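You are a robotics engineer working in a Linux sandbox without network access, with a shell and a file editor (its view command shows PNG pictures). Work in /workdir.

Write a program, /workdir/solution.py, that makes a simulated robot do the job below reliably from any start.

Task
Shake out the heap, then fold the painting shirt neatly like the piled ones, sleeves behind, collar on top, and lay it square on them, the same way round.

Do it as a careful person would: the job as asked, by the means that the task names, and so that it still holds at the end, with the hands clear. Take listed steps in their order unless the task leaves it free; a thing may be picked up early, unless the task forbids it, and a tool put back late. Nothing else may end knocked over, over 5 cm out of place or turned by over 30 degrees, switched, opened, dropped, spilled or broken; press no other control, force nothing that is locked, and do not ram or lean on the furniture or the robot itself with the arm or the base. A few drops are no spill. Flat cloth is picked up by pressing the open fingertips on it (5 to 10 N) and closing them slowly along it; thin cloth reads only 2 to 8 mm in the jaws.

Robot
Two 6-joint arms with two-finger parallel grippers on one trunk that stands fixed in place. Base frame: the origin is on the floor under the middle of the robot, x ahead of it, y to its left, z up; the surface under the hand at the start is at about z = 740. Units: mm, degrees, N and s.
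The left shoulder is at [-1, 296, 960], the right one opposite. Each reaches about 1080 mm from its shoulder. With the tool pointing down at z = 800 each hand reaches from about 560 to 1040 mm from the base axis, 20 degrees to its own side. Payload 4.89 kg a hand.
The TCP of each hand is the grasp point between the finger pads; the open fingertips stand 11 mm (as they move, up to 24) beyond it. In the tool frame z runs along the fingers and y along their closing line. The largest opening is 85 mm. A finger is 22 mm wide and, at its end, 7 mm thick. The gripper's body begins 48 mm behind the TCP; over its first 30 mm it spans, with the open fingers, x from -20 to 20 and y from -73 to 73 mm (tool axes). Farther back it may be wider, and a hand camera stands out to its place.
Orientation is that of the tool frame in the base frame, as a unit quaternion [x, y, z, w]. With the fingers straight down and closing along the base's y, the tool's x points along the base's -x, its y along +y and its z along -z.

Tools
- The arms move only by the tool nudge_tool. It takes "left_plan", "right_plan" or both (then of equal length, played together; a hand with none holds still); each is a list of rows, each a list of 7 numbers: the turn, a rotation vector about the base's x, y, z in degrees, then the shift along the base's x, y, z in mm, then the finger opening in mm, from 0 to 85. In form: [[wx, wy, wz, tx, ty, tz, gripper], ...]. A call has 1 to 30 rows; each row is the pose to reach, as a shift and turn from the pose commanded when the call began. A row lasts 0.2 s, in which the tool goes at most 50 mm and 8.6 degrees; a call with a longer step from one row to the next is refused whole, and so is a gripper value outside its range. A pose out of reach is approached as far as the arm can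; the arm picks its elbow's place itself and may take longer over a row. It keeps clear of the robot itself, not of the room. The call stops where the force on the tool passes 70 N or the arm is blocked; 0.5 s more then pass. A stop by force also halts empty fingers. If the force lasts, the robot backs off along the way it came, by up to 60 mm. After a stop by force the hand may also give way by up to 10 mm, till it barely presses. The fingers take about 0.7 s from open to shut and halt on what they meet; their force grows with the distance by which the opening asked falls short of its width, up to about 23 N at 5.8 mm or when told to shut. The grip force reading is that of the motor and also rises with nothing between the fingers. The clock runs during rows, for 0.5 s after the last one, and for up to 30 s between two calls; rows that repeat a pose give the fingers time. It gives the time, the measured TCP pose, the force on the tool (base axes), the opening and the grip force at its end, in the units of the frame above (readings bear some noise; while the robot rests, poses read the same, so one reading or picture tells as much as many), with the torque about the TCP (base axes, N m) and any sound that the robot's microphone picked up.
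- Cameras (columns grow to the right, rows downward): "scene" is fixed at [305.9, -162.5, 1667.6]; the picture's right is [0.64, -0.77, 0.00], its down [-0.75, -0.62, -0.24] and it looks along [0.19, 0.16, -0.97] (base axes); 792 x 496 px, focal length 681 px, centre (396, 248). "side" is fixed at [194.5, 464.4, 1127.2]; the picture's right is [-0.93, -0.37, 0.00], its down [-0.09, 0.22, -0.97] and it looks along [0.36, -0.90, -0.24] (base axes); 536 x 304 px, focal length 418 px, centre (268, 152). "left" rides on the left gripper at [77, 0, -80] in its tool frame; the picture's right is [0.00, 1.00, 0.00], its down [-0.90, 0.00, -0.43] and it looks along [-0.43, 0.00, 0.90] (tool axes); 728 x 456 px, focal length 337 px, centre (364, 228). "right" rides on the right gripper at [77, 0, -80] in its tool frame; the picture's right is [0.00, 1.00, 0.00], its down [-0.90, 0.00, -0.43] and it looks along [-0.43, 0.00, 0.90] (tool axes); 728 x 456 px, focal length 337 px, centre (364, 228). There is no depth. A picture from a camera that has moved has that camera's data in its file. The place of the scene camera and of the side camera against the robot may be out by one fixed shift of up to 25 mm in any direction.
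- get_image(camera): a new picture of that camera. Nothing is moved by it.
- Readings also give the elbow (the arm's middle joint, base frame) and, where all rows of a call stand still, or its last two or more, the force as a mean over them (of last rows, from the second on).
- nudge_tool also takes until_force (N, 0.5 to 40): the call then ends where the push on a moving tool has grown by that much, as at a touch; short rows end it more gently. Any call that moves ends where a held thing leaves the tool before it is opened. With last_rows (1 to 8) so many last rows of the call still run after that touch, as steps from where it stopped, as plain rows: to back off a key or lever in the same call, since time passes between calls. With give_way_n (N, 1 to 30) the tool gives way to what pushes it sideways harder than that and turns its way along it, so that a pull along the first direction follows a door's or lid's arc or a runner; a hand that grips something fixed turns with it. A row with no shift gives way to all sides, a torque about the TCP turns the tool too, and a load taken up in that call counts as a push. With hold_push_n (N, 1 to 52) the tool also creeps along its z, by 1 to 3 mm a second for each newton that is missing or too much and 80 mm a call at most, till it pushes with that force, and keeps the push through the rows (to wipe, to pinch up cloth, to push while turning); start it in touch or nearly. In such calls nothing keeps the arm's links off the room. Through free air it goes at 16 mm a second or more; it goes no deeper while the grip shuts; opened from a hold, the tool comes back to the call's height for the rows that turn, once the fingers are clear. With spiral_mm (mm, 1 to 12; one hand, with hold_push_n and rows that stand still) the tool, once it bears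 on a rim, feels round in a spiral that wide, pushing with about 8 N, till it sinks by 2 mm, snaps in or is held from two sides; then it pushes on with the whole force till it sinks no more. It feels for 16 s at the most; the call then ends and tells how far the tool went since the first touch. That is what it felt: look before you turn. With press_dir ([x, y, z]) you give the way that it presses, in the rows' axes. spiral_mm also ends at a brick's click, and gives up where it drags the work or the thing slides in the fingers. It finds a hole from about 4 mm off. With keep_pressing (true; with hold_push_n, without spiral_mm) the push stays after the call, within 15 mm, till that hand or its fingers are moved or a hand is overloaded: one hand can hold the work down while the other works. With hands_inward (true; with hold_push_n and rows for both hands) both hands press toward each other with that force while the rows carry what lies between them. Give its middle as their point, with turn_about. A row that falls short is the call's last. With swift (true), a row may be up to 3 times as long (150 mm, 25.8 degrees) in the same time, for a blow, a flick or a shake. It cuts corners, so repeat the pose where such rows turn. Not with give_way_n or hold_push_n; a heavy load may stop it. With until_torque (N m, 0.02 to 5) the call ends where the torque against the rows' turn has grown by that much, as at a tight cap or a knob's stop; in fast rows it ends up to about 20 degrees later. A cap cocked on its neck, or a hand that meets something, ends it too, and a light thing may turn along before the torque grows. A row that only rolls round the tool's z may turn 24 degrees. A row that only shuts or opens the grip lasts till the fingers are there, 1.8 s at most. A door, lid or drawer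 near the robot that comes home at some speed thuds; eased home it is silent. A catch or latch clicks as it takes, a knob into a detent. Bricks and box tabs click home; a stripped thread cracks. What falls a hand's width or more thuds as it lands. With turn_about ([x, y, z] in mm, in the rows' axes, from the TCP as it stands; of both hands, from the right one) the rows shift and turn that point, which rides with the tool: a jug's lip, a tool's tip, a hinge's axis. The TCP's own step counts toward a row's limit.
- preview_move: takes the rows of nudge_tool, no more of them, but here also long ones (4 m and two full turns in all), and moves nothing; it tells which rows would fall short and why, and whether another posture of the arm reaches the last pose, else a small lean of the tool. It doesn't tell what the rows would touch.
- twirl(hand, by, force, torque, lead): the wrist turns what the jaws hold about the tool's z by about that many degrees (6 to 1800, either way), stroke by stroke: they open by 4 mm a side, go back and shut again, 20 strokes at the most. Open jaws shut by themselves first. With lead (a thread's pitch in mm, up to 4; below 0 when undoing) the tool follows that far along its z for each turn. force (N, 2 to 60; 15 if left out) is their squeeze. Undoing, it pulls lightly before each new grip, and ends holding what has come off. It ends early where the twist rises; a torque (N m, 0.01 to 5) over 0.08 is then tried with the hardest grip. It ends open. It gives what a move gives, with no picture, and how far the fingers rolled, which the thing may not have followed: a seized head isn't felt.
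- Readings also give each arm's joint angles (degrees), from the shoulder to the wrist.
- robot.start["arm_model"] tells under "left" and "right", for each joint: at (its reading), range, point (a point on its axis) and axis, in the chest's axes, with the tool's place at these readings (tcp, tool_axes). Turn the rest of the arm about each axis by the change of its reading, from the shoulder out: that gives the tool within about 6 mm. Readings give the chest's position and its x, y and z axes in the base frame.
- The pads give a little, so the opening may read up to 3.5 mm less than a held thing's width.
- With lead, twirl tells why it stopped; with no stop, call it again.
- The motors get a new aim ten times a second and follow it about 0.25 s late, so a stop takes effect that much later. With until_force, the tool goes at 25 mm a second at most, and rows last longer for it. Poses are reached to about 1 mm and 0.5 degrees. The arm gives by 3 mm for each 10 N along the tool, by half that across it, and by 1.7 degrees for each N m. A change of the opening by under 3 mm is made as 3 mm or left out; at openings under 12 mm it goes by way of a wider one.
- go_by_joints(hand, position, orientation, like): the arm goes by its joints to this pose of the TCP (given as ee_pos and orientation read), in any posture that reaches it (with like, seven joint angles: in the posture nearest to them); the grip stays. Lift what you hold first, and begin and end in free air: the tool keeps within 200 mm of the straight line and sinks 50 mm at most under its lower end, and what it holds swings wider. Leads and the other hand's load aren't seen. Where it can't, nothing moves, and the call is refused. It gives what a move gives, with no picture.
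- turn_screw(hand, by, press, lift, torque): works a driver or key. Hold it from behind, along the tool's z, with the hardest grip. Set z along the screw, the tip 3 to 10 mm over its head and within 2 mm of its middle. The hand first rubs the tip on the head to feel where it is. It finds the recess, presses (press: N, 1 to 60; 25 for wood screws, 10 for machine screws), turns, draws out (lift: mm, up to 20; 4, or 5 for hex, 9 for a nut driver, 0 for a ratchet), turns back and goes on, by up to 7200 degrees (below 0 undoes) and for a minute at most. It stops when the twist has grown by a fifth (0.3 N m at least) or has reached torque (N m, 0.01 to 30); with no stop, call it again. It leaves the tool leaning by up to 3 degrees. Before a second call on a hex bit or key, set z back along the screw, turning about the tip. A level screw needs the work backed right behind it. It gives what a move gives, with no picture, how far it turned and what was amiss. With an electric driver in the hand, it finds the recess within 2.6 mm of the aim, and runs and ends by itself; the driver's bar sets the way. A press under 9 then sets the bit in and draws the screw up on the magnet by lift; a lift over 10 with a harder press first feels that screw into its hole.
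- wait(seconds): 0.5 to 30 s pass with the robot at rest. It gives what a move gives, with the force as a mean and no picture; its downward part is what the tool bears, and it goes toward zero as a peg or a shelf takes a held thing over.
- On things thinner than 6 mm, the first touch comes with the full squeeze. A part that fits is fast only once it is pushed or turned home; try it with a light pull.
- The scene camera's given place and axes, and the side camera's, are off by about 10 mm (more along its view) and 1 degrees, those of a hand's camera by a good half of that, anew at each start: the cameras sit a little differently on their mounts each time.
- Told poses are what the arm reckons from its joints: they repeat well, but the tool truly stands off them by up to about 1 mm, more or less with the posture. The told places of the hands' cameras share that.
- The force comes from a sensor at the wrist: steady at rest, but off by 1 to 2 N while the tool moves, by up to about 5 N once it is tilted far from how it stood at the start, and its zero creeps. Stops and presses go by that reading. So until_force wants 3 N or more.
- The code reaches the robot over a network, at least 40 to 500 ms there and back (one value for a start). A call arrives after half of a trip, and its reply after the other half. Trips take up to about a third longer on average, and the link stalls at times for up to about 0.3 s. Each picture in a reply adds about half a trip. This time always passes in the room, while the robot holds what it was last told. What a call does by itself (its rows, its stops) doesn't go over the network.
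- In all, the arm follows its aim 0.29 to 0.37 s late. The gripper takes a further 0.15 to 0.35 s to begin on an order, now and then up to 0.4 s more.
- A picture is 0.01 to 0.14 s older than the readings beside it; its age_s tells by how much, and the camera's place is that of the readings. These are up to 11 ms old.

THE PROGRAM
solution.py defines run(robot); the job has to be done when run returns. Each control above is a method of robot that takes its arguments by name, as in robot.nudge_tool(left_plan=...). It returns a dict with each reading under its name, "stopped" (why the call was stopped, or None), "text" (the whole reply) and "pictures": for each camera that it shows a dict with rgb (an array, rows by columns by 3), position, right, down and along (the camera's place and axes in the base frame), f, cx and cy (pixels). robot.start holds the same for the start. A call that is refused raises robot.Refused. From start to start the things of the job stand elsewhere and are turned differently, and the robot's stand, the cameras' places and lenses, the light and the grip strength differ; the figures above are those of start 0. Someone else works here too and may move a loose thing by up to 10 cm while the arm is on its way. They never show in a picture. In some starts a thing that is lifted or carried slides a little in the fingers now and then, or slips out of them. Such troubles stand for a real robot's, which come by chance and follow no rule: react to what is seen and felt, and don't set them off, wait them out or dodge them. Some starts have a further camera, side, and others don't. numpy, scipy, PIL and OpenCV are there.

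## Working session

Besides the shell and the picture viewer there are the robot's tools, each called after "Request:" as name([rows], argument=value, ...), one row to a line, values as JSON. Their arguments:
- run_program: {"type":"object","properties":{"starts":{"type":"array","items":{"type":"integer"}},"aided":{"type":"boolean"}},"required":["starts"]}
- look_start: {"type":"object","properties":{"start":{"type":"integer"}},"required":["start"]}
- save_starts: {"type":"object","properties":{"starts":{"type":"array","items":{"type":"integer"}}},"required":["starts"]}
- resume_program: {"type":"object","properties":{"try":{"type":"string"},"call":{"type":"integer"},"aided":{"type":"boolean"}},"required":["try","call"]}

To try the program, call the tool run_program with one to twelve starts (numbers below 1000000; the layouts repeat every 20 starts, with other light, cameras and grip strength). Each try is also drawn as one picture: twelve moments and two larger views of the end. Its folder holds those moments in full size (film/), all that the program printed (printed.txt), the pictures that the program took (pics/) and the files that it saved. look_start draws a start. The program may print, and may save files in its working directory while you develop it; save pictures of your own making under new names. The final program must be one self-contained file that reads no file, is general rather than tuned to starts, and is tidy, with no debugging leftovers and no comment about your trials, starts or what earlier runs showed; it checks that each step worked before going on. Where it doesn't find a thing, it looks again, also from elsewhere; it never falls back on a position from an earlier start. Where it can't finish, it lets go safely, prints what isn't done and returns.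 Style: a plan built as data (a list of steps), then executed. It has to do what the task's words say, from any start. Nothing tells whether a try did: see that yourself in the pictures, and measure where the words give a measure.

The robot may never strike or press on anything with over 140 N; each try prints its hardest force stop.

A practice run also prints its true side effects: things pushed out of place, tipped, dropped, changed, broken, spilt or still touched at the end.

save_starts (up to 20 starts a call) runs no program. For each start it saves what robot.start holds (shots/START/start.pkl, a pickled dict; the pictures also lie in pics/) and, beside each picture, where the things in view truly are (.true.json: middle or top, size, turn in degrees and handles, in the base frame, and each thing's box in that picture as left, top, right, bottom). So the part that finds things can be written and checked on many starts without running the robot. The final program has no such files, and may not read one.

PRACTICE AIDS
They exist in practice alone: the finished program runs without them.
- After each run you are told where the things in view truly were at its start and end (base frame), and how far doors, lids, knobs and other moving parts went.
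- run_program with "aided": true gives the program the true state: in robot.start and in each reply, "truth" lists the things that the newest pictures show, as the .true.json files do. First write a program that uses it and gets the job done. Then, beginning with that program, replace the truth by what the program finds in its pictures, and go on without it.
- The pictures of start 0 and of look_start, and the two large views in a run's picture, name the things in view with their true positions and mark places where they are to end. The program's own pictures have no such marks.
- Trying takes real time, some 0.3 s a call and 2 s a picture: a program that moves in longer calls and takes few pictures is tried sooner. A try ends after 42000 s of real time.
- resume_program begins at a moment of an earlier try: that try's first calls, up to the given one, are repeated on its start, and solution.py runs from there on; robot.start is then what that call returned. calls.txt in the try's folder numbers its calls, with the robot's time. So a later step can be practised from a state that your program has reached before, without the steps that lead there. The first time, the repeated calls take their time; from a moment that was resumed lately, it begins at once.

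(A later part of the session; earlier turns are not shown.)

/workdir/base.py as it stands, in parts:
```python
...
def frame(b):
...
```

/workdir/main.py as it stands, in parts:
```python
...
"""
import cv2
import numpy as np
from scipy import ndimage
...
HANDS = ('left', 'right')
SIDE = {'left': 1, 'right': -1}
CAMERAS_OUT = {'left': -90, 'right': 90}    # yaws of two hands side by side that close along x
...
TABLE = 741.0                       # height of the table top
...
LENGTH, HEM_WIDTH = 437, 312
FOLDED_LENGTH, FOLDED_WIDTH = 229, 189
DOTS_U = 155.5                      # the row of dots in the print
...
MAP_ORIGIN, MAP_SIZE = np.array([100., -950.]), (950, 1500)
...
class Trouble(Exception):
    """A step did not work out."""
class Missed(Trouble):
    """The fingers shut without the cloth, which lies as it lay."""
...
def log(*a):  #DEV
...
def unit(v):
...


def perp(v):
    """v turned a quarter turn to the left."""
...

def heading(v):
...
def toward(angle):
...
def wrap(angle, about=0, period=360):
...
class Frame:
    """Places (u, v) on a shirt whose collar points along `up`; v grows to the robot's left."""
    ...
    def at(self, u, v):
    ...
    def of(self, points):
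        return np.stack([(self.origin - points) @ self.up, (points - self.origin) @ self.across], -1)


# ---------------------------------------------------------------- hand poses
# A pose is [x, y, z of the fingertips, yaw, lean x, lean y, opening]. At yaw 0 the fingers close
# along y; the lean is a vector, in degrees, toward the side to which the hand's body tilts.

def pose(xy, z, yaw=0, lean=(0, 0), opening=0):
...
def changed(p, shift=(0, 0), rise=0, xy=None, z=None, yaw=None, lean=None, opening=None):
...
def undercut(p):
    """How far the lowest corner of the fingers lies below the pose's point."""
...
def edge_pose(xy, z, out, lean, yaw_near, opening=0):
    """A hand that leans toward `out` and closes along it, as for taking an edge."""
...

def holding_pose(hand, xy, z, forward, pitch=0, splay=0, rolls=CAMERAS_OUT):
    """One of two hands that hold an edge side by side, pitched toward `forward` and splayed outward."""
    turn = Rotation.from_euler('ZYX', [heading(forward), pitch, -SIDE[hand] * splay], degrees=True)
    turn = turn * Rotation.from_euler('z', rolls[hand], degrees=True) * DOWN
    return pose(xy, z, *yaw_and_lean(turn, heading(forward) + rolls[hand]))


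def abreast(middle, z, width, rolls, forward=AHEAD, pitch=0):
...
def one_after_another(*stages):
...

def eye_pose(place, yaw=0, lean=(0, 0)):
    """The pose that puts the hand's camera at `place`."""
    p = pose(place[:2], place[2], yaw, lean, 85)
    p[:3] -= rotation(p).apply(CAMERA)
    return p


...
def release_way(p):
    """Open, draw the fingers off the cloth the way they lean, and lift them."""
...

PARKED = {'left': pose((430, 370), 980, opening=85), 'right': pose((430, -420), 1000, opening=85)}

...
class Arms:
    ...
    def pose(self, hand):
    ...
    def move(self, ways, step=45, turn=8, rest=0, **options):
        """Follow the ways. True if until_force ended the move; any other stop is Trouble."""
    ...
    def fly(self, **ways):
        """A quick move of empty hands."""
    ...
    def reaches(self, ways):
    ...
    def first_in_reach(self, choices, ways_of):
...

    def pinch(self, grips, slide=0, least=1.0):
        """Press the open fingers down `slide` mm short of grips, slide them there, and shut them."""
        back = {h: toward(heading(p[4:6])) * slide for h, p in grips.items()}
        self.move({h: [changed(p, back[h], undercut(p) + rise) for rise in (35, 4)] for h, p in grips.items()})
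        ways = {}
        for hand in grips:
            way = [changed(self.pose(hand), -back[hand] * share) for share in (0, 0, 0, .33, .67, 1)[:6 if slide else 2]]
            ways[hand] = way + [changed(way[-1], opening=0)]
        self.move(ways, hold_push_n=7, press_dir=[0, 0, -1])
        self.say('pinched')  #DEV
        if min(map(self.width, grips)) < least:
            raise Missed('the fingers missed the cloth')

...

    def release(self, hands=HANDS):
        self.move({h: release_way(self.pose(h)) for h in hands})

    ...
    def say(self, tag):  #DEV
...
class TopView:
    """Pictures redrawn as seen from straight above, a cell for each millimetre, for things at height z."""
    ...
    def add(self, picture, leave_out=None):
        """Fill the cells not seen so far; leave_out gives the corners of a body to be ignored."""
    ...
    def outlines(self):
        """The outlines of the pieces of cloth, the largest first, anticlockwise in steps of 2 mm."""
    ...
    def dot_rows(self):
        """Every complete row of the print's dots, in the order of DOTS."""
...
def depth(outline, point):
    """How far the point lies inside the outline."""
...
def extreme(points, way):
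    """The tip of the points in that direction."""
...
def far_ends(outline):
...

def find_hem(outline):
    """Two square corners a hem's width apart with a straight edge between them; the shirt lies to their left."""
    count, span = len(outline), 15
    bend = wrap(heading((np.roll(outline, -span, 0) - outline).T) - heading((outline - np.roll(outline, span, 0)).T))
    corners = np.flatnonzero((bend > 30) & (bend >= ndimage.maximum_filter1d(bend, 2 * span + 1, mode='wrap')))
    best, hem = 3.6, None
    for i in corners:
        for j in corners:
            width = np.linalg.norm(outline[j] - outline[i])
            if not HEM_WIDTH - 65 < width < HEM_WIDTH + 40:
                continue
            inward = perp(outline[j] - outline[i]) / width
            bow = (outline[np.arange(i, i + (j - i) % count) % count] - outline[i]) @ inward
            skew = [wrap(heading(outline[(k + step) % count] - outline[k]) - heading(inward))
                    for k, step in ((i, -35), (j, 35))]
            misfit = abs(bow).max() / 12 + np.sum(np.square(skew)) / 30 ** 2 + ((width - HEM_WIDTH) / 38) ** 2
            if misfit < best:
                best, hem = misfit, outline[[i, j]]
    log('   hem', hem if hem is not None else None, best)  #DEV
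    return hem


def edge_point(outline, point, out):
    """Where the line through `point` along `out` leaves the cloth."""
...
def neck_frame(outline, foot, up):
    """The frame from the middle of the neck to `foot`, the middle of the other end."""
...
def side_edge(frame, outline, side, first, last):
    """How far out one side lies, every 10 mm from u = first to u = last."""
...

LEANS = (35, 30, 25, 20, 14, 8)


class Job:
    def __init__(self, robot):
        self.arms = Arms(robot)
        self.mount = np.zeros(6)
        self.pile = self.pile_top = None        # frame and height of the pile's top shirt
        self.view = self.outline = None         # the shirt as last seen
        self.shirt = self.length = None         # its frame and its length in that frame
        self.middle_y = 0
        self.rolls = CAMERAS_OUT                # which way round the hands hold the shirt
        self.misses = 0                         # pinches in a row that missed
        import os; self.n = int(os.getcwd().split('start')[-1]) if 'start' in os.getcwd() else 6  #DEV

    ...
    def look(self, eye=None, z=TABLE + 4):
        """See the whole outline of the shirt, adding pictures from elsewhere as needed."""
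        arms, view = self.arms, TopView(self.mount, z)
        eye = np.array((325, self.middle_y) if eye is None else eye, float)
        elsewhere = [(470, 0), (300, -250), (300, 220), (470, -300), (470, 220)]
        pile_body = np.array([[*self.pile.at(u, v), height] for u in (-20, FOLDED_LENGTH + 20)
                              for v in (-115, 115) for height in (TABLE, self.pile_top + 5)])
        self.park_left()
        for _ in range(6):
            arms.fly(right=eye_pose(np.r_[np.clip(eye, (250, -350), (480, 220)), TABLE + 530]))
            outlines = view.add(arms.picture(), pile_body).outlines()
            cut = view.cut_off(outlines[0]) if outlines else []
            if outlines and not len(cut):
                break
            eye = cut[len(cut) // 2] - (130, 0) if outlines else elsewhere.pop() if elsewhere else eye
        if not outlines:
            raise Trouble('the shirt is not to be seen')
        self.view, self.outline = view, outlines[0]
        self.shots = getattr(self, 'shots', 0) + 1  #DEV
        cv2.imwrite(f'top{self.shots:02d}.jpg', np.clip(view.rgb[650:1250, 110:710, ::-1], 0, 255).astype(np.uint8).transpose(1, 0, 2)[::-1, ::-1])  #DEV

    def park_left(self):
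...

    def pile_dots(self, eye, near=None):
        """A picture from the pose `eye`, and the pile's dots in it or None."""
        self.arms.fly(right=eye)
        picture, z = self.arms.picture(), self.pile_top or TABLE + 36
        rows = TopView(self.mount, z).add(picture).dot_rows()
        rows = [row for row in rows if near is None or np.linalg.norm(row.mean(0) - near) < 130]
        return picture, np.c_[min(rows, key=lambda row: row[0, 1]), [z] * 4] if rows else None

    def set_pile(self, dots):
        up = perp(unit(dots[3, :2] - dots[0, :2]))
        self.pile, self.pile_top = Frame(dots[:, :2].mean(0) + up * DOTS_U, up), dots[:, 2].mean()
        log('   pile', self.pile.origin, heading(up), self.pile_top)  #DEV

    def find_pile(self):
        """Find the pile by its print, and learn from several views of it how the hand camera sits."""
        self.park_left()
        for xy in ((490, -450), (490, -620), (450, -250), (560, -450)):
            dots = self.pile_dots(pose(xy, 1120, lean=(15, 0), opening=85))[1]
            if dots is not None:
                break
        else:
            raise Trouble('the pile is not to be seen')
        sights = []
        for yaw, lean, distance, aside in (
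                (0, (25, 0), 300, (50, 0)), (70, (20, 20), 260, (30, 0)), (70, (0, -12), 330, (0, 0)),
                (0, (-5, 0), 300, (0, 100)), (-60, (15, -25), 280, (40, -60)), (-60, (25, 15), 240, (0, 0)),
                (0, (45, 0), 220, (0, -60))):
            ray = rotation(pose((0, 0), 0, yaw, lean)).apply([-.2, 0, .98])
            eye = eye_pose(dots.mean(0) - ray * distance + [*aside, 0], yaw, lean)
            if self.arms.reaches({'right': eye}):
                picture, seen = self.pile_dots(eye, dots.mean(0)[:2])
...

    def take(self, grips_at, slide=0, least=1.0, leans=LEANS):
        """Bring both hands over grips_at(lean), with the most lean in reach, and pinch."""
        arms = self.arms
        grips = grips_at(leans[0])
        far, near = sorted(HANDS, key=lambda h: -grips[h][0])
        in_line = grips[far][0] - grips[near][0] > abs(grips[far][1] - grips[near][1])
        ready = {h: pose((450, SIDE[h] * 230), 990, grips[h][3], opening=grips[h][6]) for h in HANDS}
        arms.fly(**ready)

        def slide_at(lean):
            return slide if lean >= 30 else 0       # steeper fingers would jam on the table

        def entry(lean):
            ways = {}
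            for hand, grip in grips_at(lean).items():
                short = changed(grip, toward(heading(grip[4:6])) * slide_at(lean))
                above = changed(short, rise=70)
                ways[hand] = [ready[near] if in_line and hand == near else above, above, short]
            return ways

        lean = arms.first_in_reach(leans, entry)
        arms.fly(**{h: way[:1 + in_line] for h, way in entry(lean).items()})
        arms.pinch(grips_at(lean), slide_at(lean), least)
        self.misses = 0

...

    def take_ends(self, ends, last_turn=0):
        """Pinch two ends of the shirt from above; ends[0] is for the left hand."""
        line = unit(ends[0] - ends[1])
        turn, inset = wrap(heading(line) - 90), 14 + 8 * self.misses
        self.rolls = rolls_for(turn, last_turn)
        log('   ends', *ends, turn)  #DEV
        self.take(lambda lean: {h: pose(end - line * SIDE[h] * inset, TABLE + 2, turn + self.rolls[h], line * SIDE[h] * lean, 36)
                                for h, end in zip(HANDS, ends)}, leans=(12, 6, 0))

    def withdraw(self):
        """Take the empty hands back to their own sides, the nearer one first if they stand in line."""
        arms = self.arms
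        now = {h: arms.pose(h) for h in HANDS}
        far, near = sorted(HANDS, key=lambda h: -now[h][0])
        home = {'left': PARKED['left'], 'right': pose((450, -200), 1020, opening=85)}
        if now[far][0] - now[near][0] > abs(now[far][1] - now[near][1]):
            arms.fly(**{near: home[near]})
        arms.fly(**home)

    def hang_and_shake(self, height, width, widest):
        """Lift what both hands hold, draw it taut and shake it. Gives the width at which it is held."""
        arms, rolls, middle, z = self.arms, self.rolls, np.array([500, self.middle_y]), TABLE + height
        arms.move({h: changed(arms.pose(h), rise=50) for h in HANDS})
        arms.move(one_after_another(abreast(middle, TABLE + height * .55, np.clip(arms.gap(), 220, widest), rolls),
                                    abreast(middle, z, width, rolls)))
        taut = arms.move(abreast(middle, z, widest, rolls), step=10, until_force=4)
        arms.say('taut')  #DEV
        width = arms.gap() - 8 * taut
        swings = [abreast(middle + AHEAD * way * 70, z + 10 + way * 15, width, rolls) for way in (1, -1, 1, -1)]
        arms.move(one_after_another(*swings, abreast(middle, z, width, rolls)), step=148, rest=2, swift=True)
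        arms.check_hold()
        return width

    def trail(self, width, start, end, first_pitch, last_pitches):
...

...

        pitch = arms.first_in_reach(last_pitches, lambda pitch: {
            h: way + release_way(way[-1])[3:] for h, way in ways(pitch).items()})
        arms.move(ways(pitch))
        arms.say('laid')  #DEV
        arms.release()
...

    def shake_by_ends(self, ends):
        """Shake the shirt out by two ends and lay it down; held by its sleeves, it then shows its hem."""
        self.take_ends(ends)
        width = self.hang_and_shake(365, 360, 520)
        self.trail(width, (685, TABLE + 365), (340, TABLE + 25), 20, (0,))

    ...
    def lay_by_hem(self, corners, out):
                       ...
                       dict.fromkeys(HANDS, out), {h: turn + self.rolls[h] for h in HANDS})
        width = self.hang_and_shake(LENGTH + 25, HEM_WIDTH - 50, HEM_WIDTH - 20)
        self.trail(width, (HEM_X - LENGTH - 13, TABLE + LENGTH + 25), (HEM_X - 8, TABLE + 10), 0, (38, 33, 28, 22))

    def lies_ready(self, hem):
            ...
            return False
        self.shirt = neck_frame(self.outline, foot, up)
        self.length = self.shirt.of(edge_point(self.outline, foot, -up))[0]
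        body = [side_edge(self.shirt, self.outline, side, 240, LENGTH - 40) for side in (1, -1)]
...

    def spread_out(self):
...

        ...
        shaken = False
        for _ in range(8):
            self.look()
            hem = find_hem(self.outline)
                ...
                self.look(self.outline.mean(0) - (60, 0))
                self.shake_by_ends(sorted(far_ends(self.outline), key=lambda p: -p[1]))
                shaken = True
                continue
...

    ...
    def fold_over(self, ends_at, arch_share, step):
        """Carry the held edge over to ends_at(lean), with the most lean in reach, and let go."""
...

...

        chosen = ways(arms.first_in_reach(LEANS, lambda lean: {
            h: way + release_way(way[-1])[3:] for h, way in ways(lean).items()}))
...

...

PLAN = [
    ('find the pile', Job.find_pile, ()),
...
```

View /workdir/tmp/m.png

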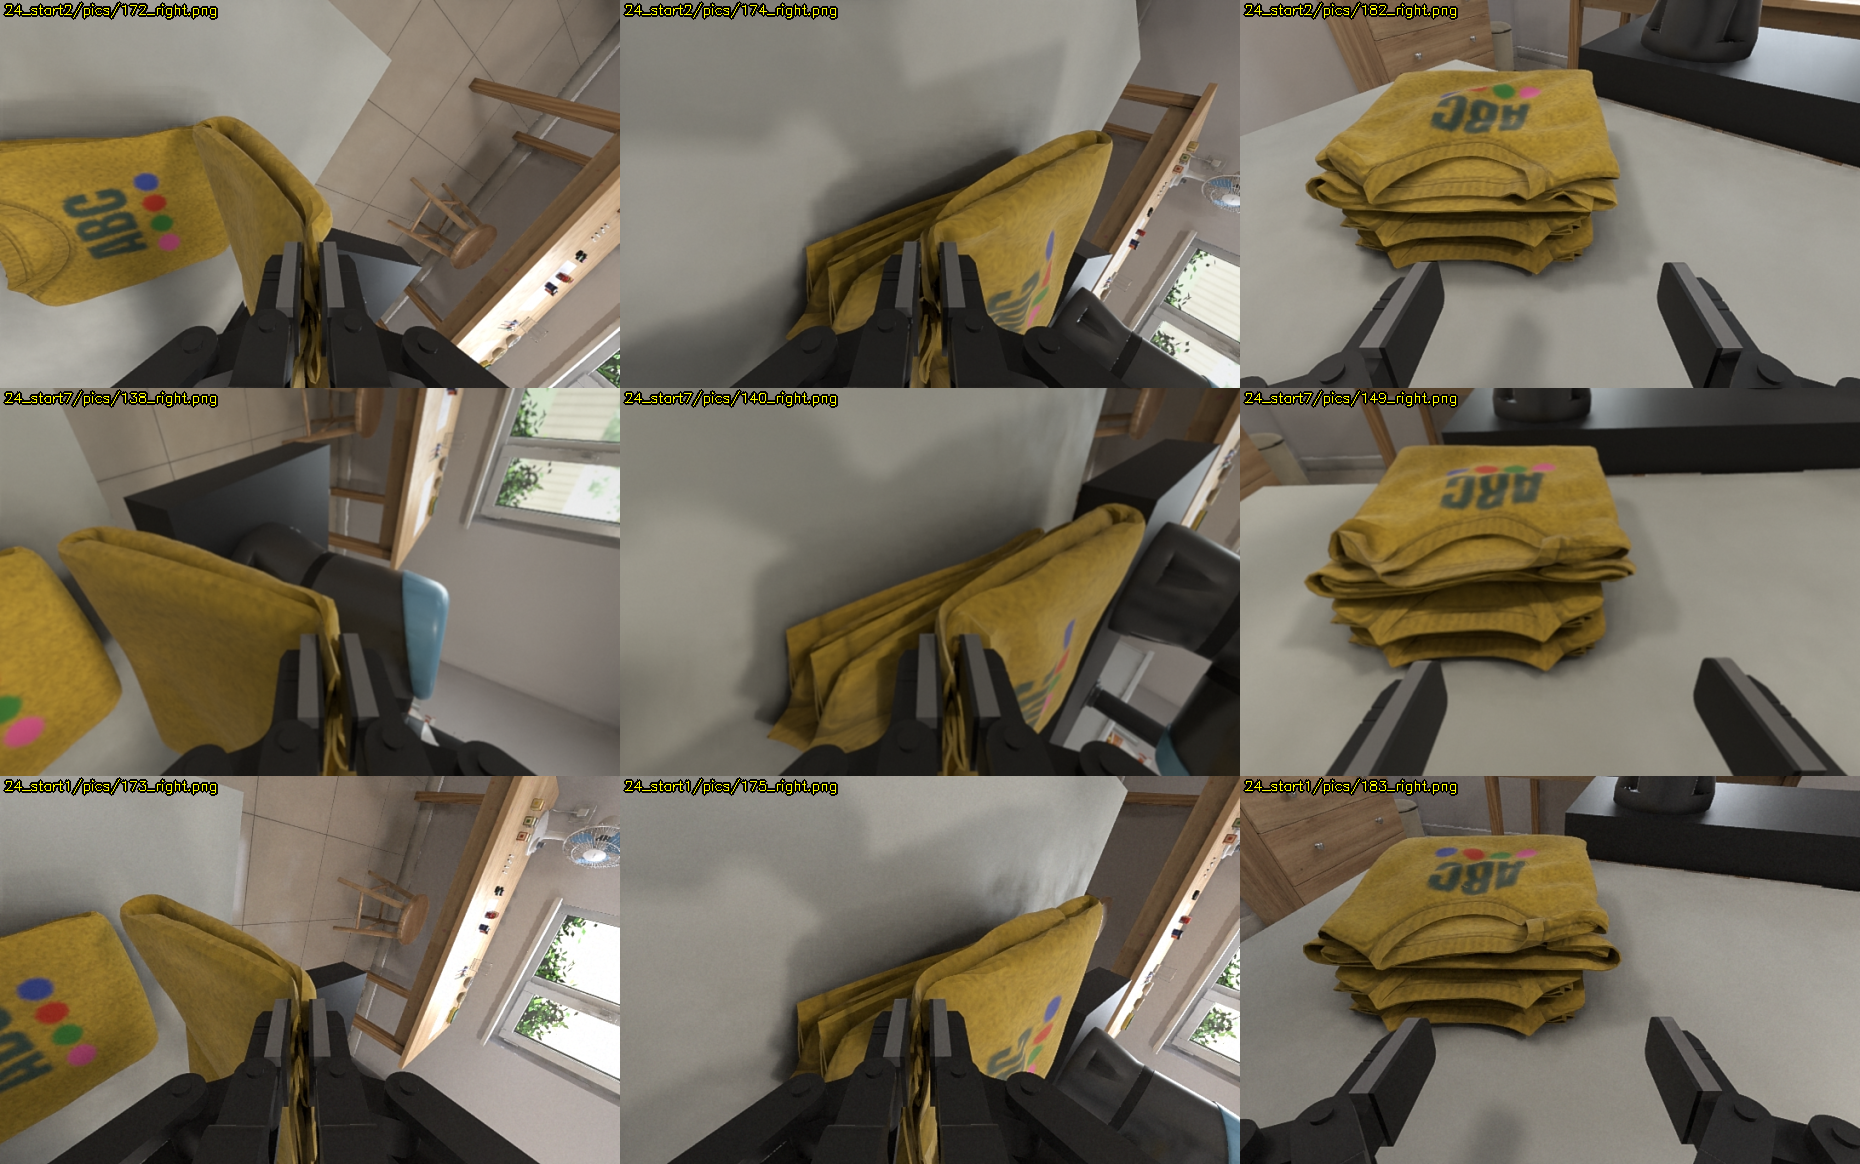

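```bash
cd /workdir && python - <<'E'
s=open('main.py').read()
def rep(a,b,cnt=1):
    global s
    assert s.count(a)==cnt,(s.count(a),a)
    s=s.replace(a,b)
def between(a,b,new):
    global s
    i=s.index(a); j=s.index(b,i) if b else len(s)
    s=s[:i]+new+s[j:]

rep('''        return np.stack([(self.origin - points) @ self.up, (points - self.origin) @ self.across], -1)
''','''        return np.stack([(self.origin - points) @ self.up, (points - self.origin) @ self.across], -1)

    def swung(self, angle):
        """The frame turned to the left about a point far down its middle line."""
        up = toward(heading(self.up) + angle)
        return Frame(self.at(LENGTH, 0) + up * LENGTH, up)
''')

rep('''def holding_pose(hand''','''def run_up(p, slide):
    """From where a hand slides in under an edge; steep fingers do not slide, as they would jam."""
    return toward(heading(p[4:6])) * slide * (np.linalg.norm(p[4:6]) > 29)


def holding_pose(hand''')

rep('''PARKED = {''','''def with_release(ways):
    return {h: way + release_way(way[-1])[3:] for h, way in ways.items()}


PARKED = {''')

between('    def pinch(self, grips','    def release(self','''    def press(self, ways, force=7, **options):
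        """Follow the ways while pressing down."""
        self.move(ways, hold_push_n=force, press_dir=[0, 0, -1], **options)

    def pinch(self, grips, slide=0, firm=1.8):
        """Press the open fingers down `slide` mm short of grips, slide them there, and shut them.

        A hand that then holds less than `firm` mm of cloth goes in deeper.
        """
        self.move({h: [changed(p, run_up(p, slide), undercut(p) + rise) for rise in (35, 4)] for h, p in grips.items()})
        weak = grips
        for way_in in (slide, 7, 7):
            ways = {h: [changed(self.pose(h), -run_up(p, way_in) * share, opening=p[6]) for share in (0, 0, 0, .33, .67, 1)]
                    for h, p in weak.items()}
            self.press({h: way + [changed(way[-1], opening=0)] for h, way in ways.items()})
            self.say('pinched')  #DEV
            weak = {h: p for h, p in grips.items() if self.width(h) < firm and run_up(p, slide).any()}
            if not weak:
                break
        if min(map(self.width, grips)) < .7 * firm:
            raise Missed('the fingers missed the cloth')

    def holding(self):
        return [h for h in HANDS if self.opening[h] == 0 and self.width(h) > .5]

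    def check_hold(self, least=.6):
        if min(map(self.width, HANDS)) < least:
            raise Trouble('the cloth slipped out of the fingers')

''')

rep('''        self.pile = self.pile_top = None        # frame and height of the pile's top shirt
''','''        self.pile = self.pile_top = None        # frame and height of the pile's top shirt
        self.pile_home = None                   # where the pile stood, once it has been drawn nearer
        self.top_print = BARE_PRINT             # how the uppermost row of dots lies on the pile
        self.on_pile = False                    # whether the shirt may be lying on the pile
''')
rep('''        self.middle_y = 0
''','''        self.open_side = 0                      # the side that is not yet folded in, while the other is
        self.middle_y = 0
''')
rep('''LEANS = (35, 30, 25, 20, 14, 8)
''','''LEANS = (35, 30, 25, 20, 14, 8)
BARE_PRINT = (DOTS_U, 0, 0, 0)      # u, v, turn and rise of the dots on the pile
STACKED = 22                        # what one more shirt adds to the pile's height

# Pitch and splay of the left hand as it begins and ends laying the shirt on the pile, and the right
# hand's first pitch. The further down the list, the farther the left arm reaches.
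POSTURES = (((45, 10), (42, 10), 45), ((25, 10), (42, 10), 25), ((58, 10), (42, 20), 58),
            ((45, 28), (38, 28), 45), ((45, 28), (32, 28), 25), ((45, 42), (28, 45), 45))
''')

between('    def pile_dots(self','    def find_pile','''    def pile_dots(self, eye, near=None):
        """A picture from the pose `eye`, and the uppermost dots of the pile in it or None."""
        self.arms.fly(right=eye)
        picture, z = self.arms.picture(), (self.pile_top or TABLE + 36) + self.top_print[3]
        rows = TopView(self.mount, z).add(picture).dot_rows()
        rows = [row for row in rows if near is None or np.linalg.norm(row.mean(0) - near) < 170]
        return picture, np.c_[min(rows, key=lambda row: row[0, 1]), [z] * 4] if rows else None

    def set_pile(self, dots):
        u, v, turn, rise = self.top_print
        up = toward(heading(dots[3] - dots[0]) + 90 - turn)
        self.pile, self.pile_top = Frame(dots[:, :2].mean(0) + up * u - perp(up) * v, up), dots[:, 2].mean() - rise
        log('   pile', self.pile.origin, heading(up), self.pile_top)  #DEV

    def view_pile(self):
        """A picture of the pile from above, and the uppermost dots in it."""
        near = self.pile.at(FOLDED_LENGTH / 2, 0)
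        for aside in ((0, 0), (60, 90), (60, -90), (-50, 0)):
            x, y = near + aside
            eye = eye_pose(np.array([max(x, 350), y, self.pile_top + 470]), lean=(11, 0))
            if self.arms.reaches({'right': eye}):
                picture, dots = self.pile_dots(eye, near)
                if dots is not None:
                    return picture, dots
        raise Trouble('the print on the pile is not to be seen')

    def look_at_pile(self):
        self.set_pile(self.view_pile()[1])

''')
rep('''        self.park_left()
        for xy in ((490, -450)''','''        self.park_left()
        self.mount = np.zeros(6)
        for xy in ((490, -450)''')

between('    def take(self, grips_at','    def take_ends','''    def take(self, grips_at, slide=0, firm=1.8, leans=LEANS):
        """Bring both hands over grips_at(lean), with the most lean in reach, and pinch."""
        arms = self.arms
        grips = grips_at(leans[0])
        near = nearer_in_line(grips)
        ready = {h: pose((450, SIDE[h] * 230), 990, grips[h][3], opening=grips[h][6]) for h in HANDS}
        arms.fly(**ready)

        def entry(lean):
            ways = {}
            for hand, grip in grips_at(lean).items():
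                short = changed(grip, run_up(grip, slide))
                above = changed(short, rise=70)
                ways[hand] = [ready[hand] if hand == near else above, above, short]
            return ways

        lean = arms.first_in_reach(leans, entry)
        arms.fly(**{h: way[:2 if near else 1] for h, way in entry(lean).items()})
        arms.pinch(grips_at(lean), slide, firm)
        self.misses = 0

    def take_edge(self, spots, outs, yaws, firm=1.8, from_above=None):
        """Take the edge of the cloth at two spots, from outside; the hand from_above pinches it instead."""
        inset = 14 + 5 * self.misses

        def grips_at(lean):
            grips = {h: edge_pose(spots[h] - outs[h] * inset, TABLE, outs[h], lean, yaws[h], 30) for h in HANDS}
            if from_above:
                grips[from_above] = changed(grips[from_above], lean=outs[from_above] * 12, opening=36)
                if self.n // 20 % 3 == 2: grips[from_above] = changed(grips[from_above], lean=outs[from_above] * 22, opening=40)  #DEV
            return grips

        self.take(grips_at, 22 + inset, firm)

''')
rep('''def eye_pose(place''','''def nearer_in_line(poses):
    """The hand that is nearer the robot, if the other one stands beyond it."""
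    dx, dy = poses['left'][:2] - poses['right'][:2]
    return ('right' if dx > 0 else 'left') if abs(dx) > abs(dy) else None


def eye_pose(place''')

between('    def withdraw(self)','    def hang_and_shake','''    def withdraw(self, **goals):
        """Take the hands back to their own sides, one after the other where they are in each other's way."""
        arms = self.arms
        now = {h: arms.pose(h) for h in HANDS}
        goals = {'left': PARKED['left'], 'right': pose((450, -200), 1020, opening=85), **goals}
        first = 'left' if now['left'][1] < -200 else nearer_in_line(now)
        if first:
            arms.fly(**{first: goals[first]})
        arms.fly(**goals)

''')
between('    def hang_and_shake','        taut = arms.move(abreast','''    def hang_and_shake(self, height, widest):
        """Lift what both hands hold, draw it taut and shake it. Gives the width at which it is held."""
        arms, rolls, middle, z = self.arms, self.rolls, np.array([500, self.middle_y]), TABLE + height
        width = np.clip(arms.gap(), 200, widest - 30)
        arms.move({h: changed(arms.pose(h), rise=50) for h in HANDS})
        arms.move(one_after_another(*[abreast(middle, TABLE + height * share, width, rolls) for share in (.55, 1)]))
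        self.fault('hang')  #DEV
''')
rep('self.hang_and_shake(365, 360, 520)','self.hang_and_shake(365, 520)')
rep('self.hang_and_shake(LENGTH + 25, HEM_WIDTH - 50, HEM_WIDTH - 20)','self.hang_and_shake(LENGTH + 25, HEM_WIDTH - 20)')
rep('''        pitch = arms.first_in_reach(last_pitches, lambda pitch: {
            h: way + release_way(way[-1])[3:] for h, way in ways(pitch).items()})
        arms.move(ways(pitch))
''','''        arms.move(ways(arms.first_in_reach(last_pitches, lambda pitch: with_release(ways(pitch)))))
''')
rep('''        for _ in range(8):
            self.look()''','''        for _ in range(12):
            self.look()''')
rep('''                self.shake_by_ends(sorted(far_ends(self.outline), key=lambda p: -p[1]))
''','''                ends = other_ends(self.outline) if shaken else far_ends(self.outline)
                self.shake_by_ends(sorted(ends, key=lambda p: -p[1]))
''')
rep('''def find_hem(outline):''','''def other_ends(outline):
    """For a shirt that hung slantwise by its far ends: the tip that hung lowest, and the end farther from it."""
    ends = far_ends(outline)
    way = perp(unit(ends[0] - ends[1]))
    aside = (outline - ends[0]) @ way
    tip = extreme(outline, way * np.sign(aside.max() + aside.min()))
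    return [tip, max(ends, key=lambda end: np.linalg.norm(end - tip))]


def find_hem(outline):''')
rep('''        self.shirt = neck_frame(self.outline, foot, up)
''','''        self.shirt, self.open_side = neck_frame(self.outline, foot, up), 0
''')

between('        chosen = ways(arms.first_in_reach(LEANS','PLAN = [','''        chosen = ways(arms.first_in_reach(LEANS, lambda lean: with_release(ways(lean))))
        self.fault('fold', chosen)  #DEV
        arms.move(chosen, step=step)
        arms.say('folded')  #DEV
        arms.check_hold()
        arms.release()
        self.withdraw()

    def follow(self):
        """Look at the flat or partly folded shirt and find its frame again."""
        self.look(z=TABLE + 6)
        shirt, side = Frame(self.outline.mean(0), self.shirt.up), self.open_side
        for _ in range(2):
            end = shirt.of(self.outline)[:, 0].max()
            edges = {s: side_edge(shirt, self.outline, s, end - 60, end - 20).mean() for s in (1, -1)}
            v = side * (edges[side] - HEM_WIDTH / 2 - 2) if side else (edges[1] - edges[-1]) / 2
            foot = edge_point(self.outline, shirt.at(end, v), -shirt.up)
            shirt = neck_frame(self.outline, foot, shirt.up)
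        self.shirt, self.length = shirt, shirt.of(foot)[0]
        log('   frame', shirt.origin, heading(shirt.up), self.length)  #DEV

    def check_fold(self, length):
        """Look whether the shirt has that length, and its folded sides the pile's width."""
        self.follow()
        edges = np.array([side_edge(self.shirt, self.outline, side, 50, self.length - 20)
                          for side in (1, -1) if side != self.open_side])
        log('   edges', edges[:, ::3].astype(int).tolist())  #DEV
        excess = edges - FOLDED_WIDTH / 2
        if abs(self.length - length) > 22 or abs(excess).max() > 21 or abs(excess.mean()) > 13:
            raise Trouble('the fold is not straight')

    def fold_side(self, side):
        """Fold one side with its sleeve onto the back."""
        shirt = self.shirt
        out, u = shirt.across * side, shirt.of(self.outline)[:, 0]
        hem_hand, sleeve_hand = HANDS[::side]
        corner = extreme(self.outline[u > LENGTH / 2], out - shirt.up)
        sleeve = extreme(self.outline[abs(u - 110) < 12], out)
        spots = {sleeve_hand: sleeve, hem_hand: edge_point(self.outline, corner + shirt.up * 12, out)}
        heights = {sleeve_hand: TABLE + 20, hem_hand: TABLE + 14}
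        log('   side', side, *[shirt.of(p) for p in spots.values()])  #DEV
        if self.n // 20 % 3 == 0: sleeve_hand = None  #DEV
        self.take_edge(spots, dict.fromkeys(HANDS, out), dict.fromkeys(HANDS, 0), from_above=sleeve_hand)
        held = {h: shirt.of(self.arms.pose(h)[:2]) for h in HANDS}
        if sleeve_hand is None: held[HANDS[::side][1]] = shirt.of(sleeve - out * 6)  #DEV
        self.fold_over(lambda lean: {h: edge_pose(shirt.at(u, side * FOLDED_WIDTH - v), heights[h], -out, lean, 0)
                                     for h, (u, v) in held.items()}, .36, 30)
        self.open_side = 0 if self.open_side else -side
        self.check_fold(LENGTH)

    def fold_in_half(self):
        """Fold the hem up to the shoulders."""
        shirt = self.shirt
        v = {h: SIDE[h] * (side_edge(shirt, self.outline, SIDE[h], self.length - 45, self.length - 15).mean() - 16)
             for h in HANDS}
        self.take_edge({h: edge_point(self.outline, shirt.at(self.length, v[h]), -shirt.up) for h in HANDS},
                       {h: unit(-shirt.up + .2 * SIDE[h] * shirt.across) for h in HANDS}, CAMERAS_OUT, firm=2.2)
        inset = {h: self.length - shirt.of(self.arms.pose(h)[:2])[0] for h in HANDS}
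        self.fold_over(lambda lean: {h: holding_pose(h, shirt.at(27 + inset[h], v[h]), TABLE + 24, -shirt.up, -lean, 7)
                                     for h in HANDS}, .42, 35)
        self.check_fold(FOLDED_LENGTH)

    # -- stacking

    def bundle_grips(self):
        """Where the hands take the folded shirt: beside the collar, far enough in to hold the hem too."""
        u = np.clip(56 + self.length - 225, 56, 70) + 6 * self.misses
        return {h: np.array([u, SIDE[h] * (side_edge(self.shirt, self.outline, SIDE[h], 50, 90).mean() - 14)]) for h in HANDS}

    def lifting_ways(self, held):
        """The ways on which the hands, at the places `held` on the folded shirt, bring it to hang."""
        shirt = self.shirt
        return {h: [holding_pose(h, shirt.at(u + (self.length - u) * on, v), TABLE + (self.length - u) * up, -shirt.up, pitch, 10)
                    for on, up, pitch in ((.3, .6, -20), (.7, .95, -6), (.9, 1.45, 0))] for h, (u, v) in held.items()}

    def laying_ways(self, held, pile, posture):
        """The ways on which the hanging shirt is carried to a pile and trailed onto it, face up."""
        turns = {'left': np.array(posture[:2]), 'right': np.array([(posture[2], 10), (42, 10)])}
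        ways = {}
        for hand, (u, v) in held.items():
            (first, last), hanging = turns[hand], self.length - u + 8
            way = [holding_pose(hand, pile.at(u - 10 + (hanging + 8) * back, v), self.pile_top + 17 + hanging * up,
                                pile.up, *(last + (first - last) * back))
                   for back, up in ((1, 1.12), (1, .93), (.7, .8), (.4, .54), (.27, .38), (.15, .21), (.05, .04), (0, 0))]
            ways[hand] = [changed(way[0], (130, 100))] + way
        return ways

    def slide_pile(self, goal):
        """Press the open fingertips on the middle of the pile and slide it to the frame `goal`."""
        arms = self.arms

        def over(frame, z):
            return pose(frame.at(FOLDED_LENGTH / 2, 0), z, heading(frame.up) + 90, opening=85)

        for _ in range(4):
            start, end = over(self.pile, self.pile_top - 15), over(goal, 0)
            log('   off by', end[:2] - start[:2], end[3] - start[3])  #DEV
            if np.linalg.norm(end[:2] - start[:2]) < 9 and abs(end[3] - start[3]) < 4:
                return
            arms.fly(right=[changed(start, rise=200), changed(start, rise=55 + self.top_print[3])])
            arms.move({'right': start}, step=10, until_force=8)
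            start = arms.pose('right')
            arms.say('pressed')  #DEV
            arms.press({'right': [start, start, start, changed(end, z=start[2])]}, force=14, step=10, turn=3, rest=1)
            arms.say('slid')  #DEV
            arms.move({'right': changed(arms.pose('right'), rise=90)})
            self.pile = goal
            self.look_at_pile()
        raise Trouble('the pile does not slide')

    def bring_pile_in_reach(self):
        """Both hands lay the shirt down, so a pile beyond the left arm's reach is drawn nearer for a moment."""
        self.look_at_pile()
        held = self.bundle_grips()
        lifted = self.lifting_ways(held)

        def rehearsal(choice):
            angle, posture = choice
            ways = with_release(self.laying_ways(held, self.pile.swung(angle), posture))
            return {h: lifted[h][-1:] + ways[h] for h in HANDS}

        choices = [(0, posture) for posture in POSTURES[:5]]
        choices += [(angle, posture) for angle in (15, 25, 35, 45, 55, 65) for posture in POSTURES[:3]]
        angle = self.arms.first_in_reach(choices, rehearsal)[0]
        if angle:
            self.pile_home = self.pile_home or self.pile
            self.slide_pile(self.pile.swung(angle))

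    def lift_bundle(self):
        """Hang the folded shirt by the corners of its collar end. Gives the hands' places on it."""
        arms, shirt, spots = self.arms, self.shirt, self.bundle_grips()
        outs = {h: unit(shirt.up + .2 * SIDE[h] * shirt.across) for h in HANDS}
        self.take(lambda lean: {h: edge_pose(shirt.at(*spots[h]), TABLE, outs[h], lean, CAMERAS_OUT[h], 44) for h in HANDS},
                  slide=spots['left'][0] - 25, firm=5.8)
        held = {h: shirt.of(arms.pose(h)[:2]) for h in HANDS}
        arms.move(self.lifting_ways(held), step=30)
        gap = arms.gap()
        arms.move({h: changed(arms.pose(h), shirt.across * SIDE[h] * 16) for h in HANDS}, step=4, until_force=3)
        arms.say('taut')  #DEV
        for hand in HANDS:
            held[hand][1] += SIDE[hand] * max(0, arms.gap() - gap - 8) / 2
        return held

    def stack(self):
        """Carry the folded shirt to the pile and lay it there face up."""
        arms = self.arms
        held = self.lift_bundle()
        posture = arms.first_in_reach(POSTURES, lambda posture: with_release(self.laying_ways(held, self.pile, posture)))
        ways = self.laying_ways(held, self.pile, posture)
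        arms.move({h: way[:2] for h, way in ways.items()}, step=30, rest=2)
        self.fault('carry')  #DEV
        self.on_pile = True
        arms.check_hold(least=3.5)
        arms.move({h: way[2:] for h, way in ways.items()}, step=25)
        arms.say('laid')  #DEV
        arms.release()
        arms.fly(left=[pose((480, 0), 980, opening=85), PARKED['left']])

    def check_stack(self):
        """Look whether the shirt lies face up and square on the pile."""
        self.top_print = (*self.top_print[:3], STACKED)
        picture, dots = self.view_pile()
        middle, turn = dots[:, :2].mean(0), wrap(heading(dots[3] - dots[0]) + 90 - heading(self.pile.up))
        view = TopView(self.mount, self.pile_top + STACKED).add(picture)
        u, v = self.pile.of(max(view.outlines(), key=lambda outline: depth(outline, middle))).T
        self.top_print = (*self.pile.of(middle), turn, STACKED)
        log('   stacked', np.array(self.top_print), np.array([u.min(), u.max(), v.min(), v.max()]))  #DEV
        grid = np.stack(np.meshgrid(np.arange(-60, 290, .7), np.arange(175, -175, -.7), indexing='ij'), -1)  #DEV
        xy = (self.pile.origin - self.pile.up * grid[..., :1] + self.pile.across * grid[..., 1:] - MAP_ORIGIN).astype(np.float32)  #DEV
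        im = np.clip(cv2.remap(view.rgb, xy[..., 0], xy[..., 1], cv2.INTER_LINEAR)[..., ::-1], 0, 255).astype(np.uint8).copy()  #DEV
        self.finals = getattr(self, 'finals', 0) + 1; cv2.rectangle(im, (int(80.5 / .7), int(60 / .7)), (int(269.5 / .7), int(289 / .7)), (255, 0, 0), 1); cv2.imwrite(f'final{self.finals}.jpg', im)  #DEV
        overhang = max(-u.min(), u.max() - FOLDED_LENGTH, abs(v).max() - FOLDED_WIDTH / 2)
        if overhang > 25 or np.any(abs(np.subtract(self.top_print, BARE_PRINT))[:3] > (24, 20, 9)):
            raise Trouble('the shirt does not lie square on the pile')
        self.fault('check')  #DEV

    def put_pile_back(self):
        if self.pile_home:
            self.slide_pile(self.pile_home)
            if self.on_pile: self.check_stack()  #DEV

    def clear_hands(self):
        self.withdraw(right=PARKED['right'])

    # -- getting over trouble

    def let_go(self):
        """Open the hands where they are; what hangs from them is first laid out on the table, drawn to its length."""
        arms = self.arms
        keeper = next((h for h in arms.holding()[::-1] if arms.pose(h)[2] > TABLE + 10), None)
        low = [h for h in HANDS if h != keeper and (h in arms.holding() or arms.pose(h)[2] < TABLE + 150)]
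        if low:
            arms.release(low)
        if keeper:
            self.lay_out(keeper)
        self.withdraw()

    def lay_out(self, hand):
        """Lift the shirt by the spot that this hand holds and trail it across the table."""
        way = [pose((480, self.middle_y + SIDE[hand] * aside), TABLE + height)
               for aside, height in ((220, 520), (210, 440), (-170, 90), (-230, 25))]
        self.withdraw(**{**PARKED, hand: way[0]})
        self.on_pile = False
        self.arms.move({hand: way[1:]})
        self.arms.release([hand])

    def start_over(self):
        """Get the shirt back on the table, out of the hands or off the pile."""
        arms = self.arms
        self.let_go()
        if self.on_pile:
            grip = pose(self.pile.at(FOLDED_LENGTH / 3, 0), self.pile_top + 12, lean=(10, 0), opening=44)
            self.on_pile = False
            arms.fly(right=changed(grip, rise=150))
            arms.pinch({'right': grip})
            arms.move({'right': changed(arms.pose('right'), rise=250)})
            self.let_go()
        self.top_print, self.misses = BARE_PRINT, 0

    def try_again(self):
        """After a pinch that missed: let go and see how the shirt lies now."""
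        self.misses += 1
        self.arms.release()
        self.withdraw()
        if self.shirt:
            self.follow()
    def fault(self, where, ways=None):  #DEV
        self.seen = getattr(self, 'seen', {}); self.seen[where] = self.seen.get(where, 0) + 1  #DEV
        hand = FAULTS.get(self.n, {}).get((where, self.seen[where]))  #DEV
        if not hand: return  #DEV
        log('FAULT', where, hand); self.faulted = True  #DEV
        if ways: self.arms.move({h: w[:5] for h, w in ways.items()}, step=30)  #DEV
        if hand in HANDS: self.arms.move({hand: [changed(self.arms.pose(hand), opening=30)] * 4})  #DEV
        raise Trouble('injected')  #DEV
FAULTS = {}  #DEV


''')
between('PLAN = [',None,'''# What is to be done, how, and the step from which to go on if it fails.
PLAN = [
    ('find the pile', Job.find_pile, (), 0),
    ('shake the shirt out and spread it face down', Job.spread_out, (), 1),
    ('fold in the left side', Job.fold_side, (1,), 1),
    ('fold in the right side', Job.fold_side, (-1,), 1),
    ('fold the hem up to the collar', Job.fold_in_half, (), 1),
    ('have the pile in reach of both hands', Job.bring_pile_in_reach, (), 5),
    ('lay the shirt on the pile', Job.stack, (), 1),
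    ('check that it lies square', Job.check_stack, (), 1),
    ('have the pile back in its place', Job.put_pile_back, (), 8),
    ('clear the hands', Job.clear_hands, (), 9),
]
ATTEMPTS = 9
TIME_LIMIT = 1500


def run(robot):
    job, step, remedy = Job(robot), 0, None
    for _ in range(ATTEMPTS):
        try:
            if remedy:
                remedy()
            for step, (name, action, arguments, _) in enumerate(PLAN[step:], step):
                log('==', name, job.arms.reading['time'])  #DEV
                if step == 2 and getattr(job, 'faulted', False) and job.n in STOP_AFTER: return  #DEV
                action(job, *arguments)
            return
        except (Trouble, robot.Refused) as trouble:
            name, _, _, again_from = PLAN[step]
            failure = f'{name} ({trouble})'
            log('TROUBLE', failure)  #DEV
            if isinstance(trouble, robot.Refused): import traceback; log(traceback.format_exc())  #DEV
            if isinstance(trouble, Missed) and job.misses < 2:
                remedy = job.try_again
            else:
                step, remedy = again_from, job.start_over if again_from == 1 else job.let_go
        if job.arms.reading['time'] > TIME_LIMIT:
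            break
    for action in (job.let_go, job.put_pile_back, job.clear_hands):
        with suppress(Trouble, robot.Refused):
            action()
    print(f'Not done: {failure}')
STOP_AFTER = ()  #DEV
''')
rep('''import cv2
''','''from contextlib import suppress

import cv2
''')
open('main.py','w').write(s)
E
python -c "import ast;ast.parse(open('/workdir/main.py').read())"
```

```text
(no output)
```

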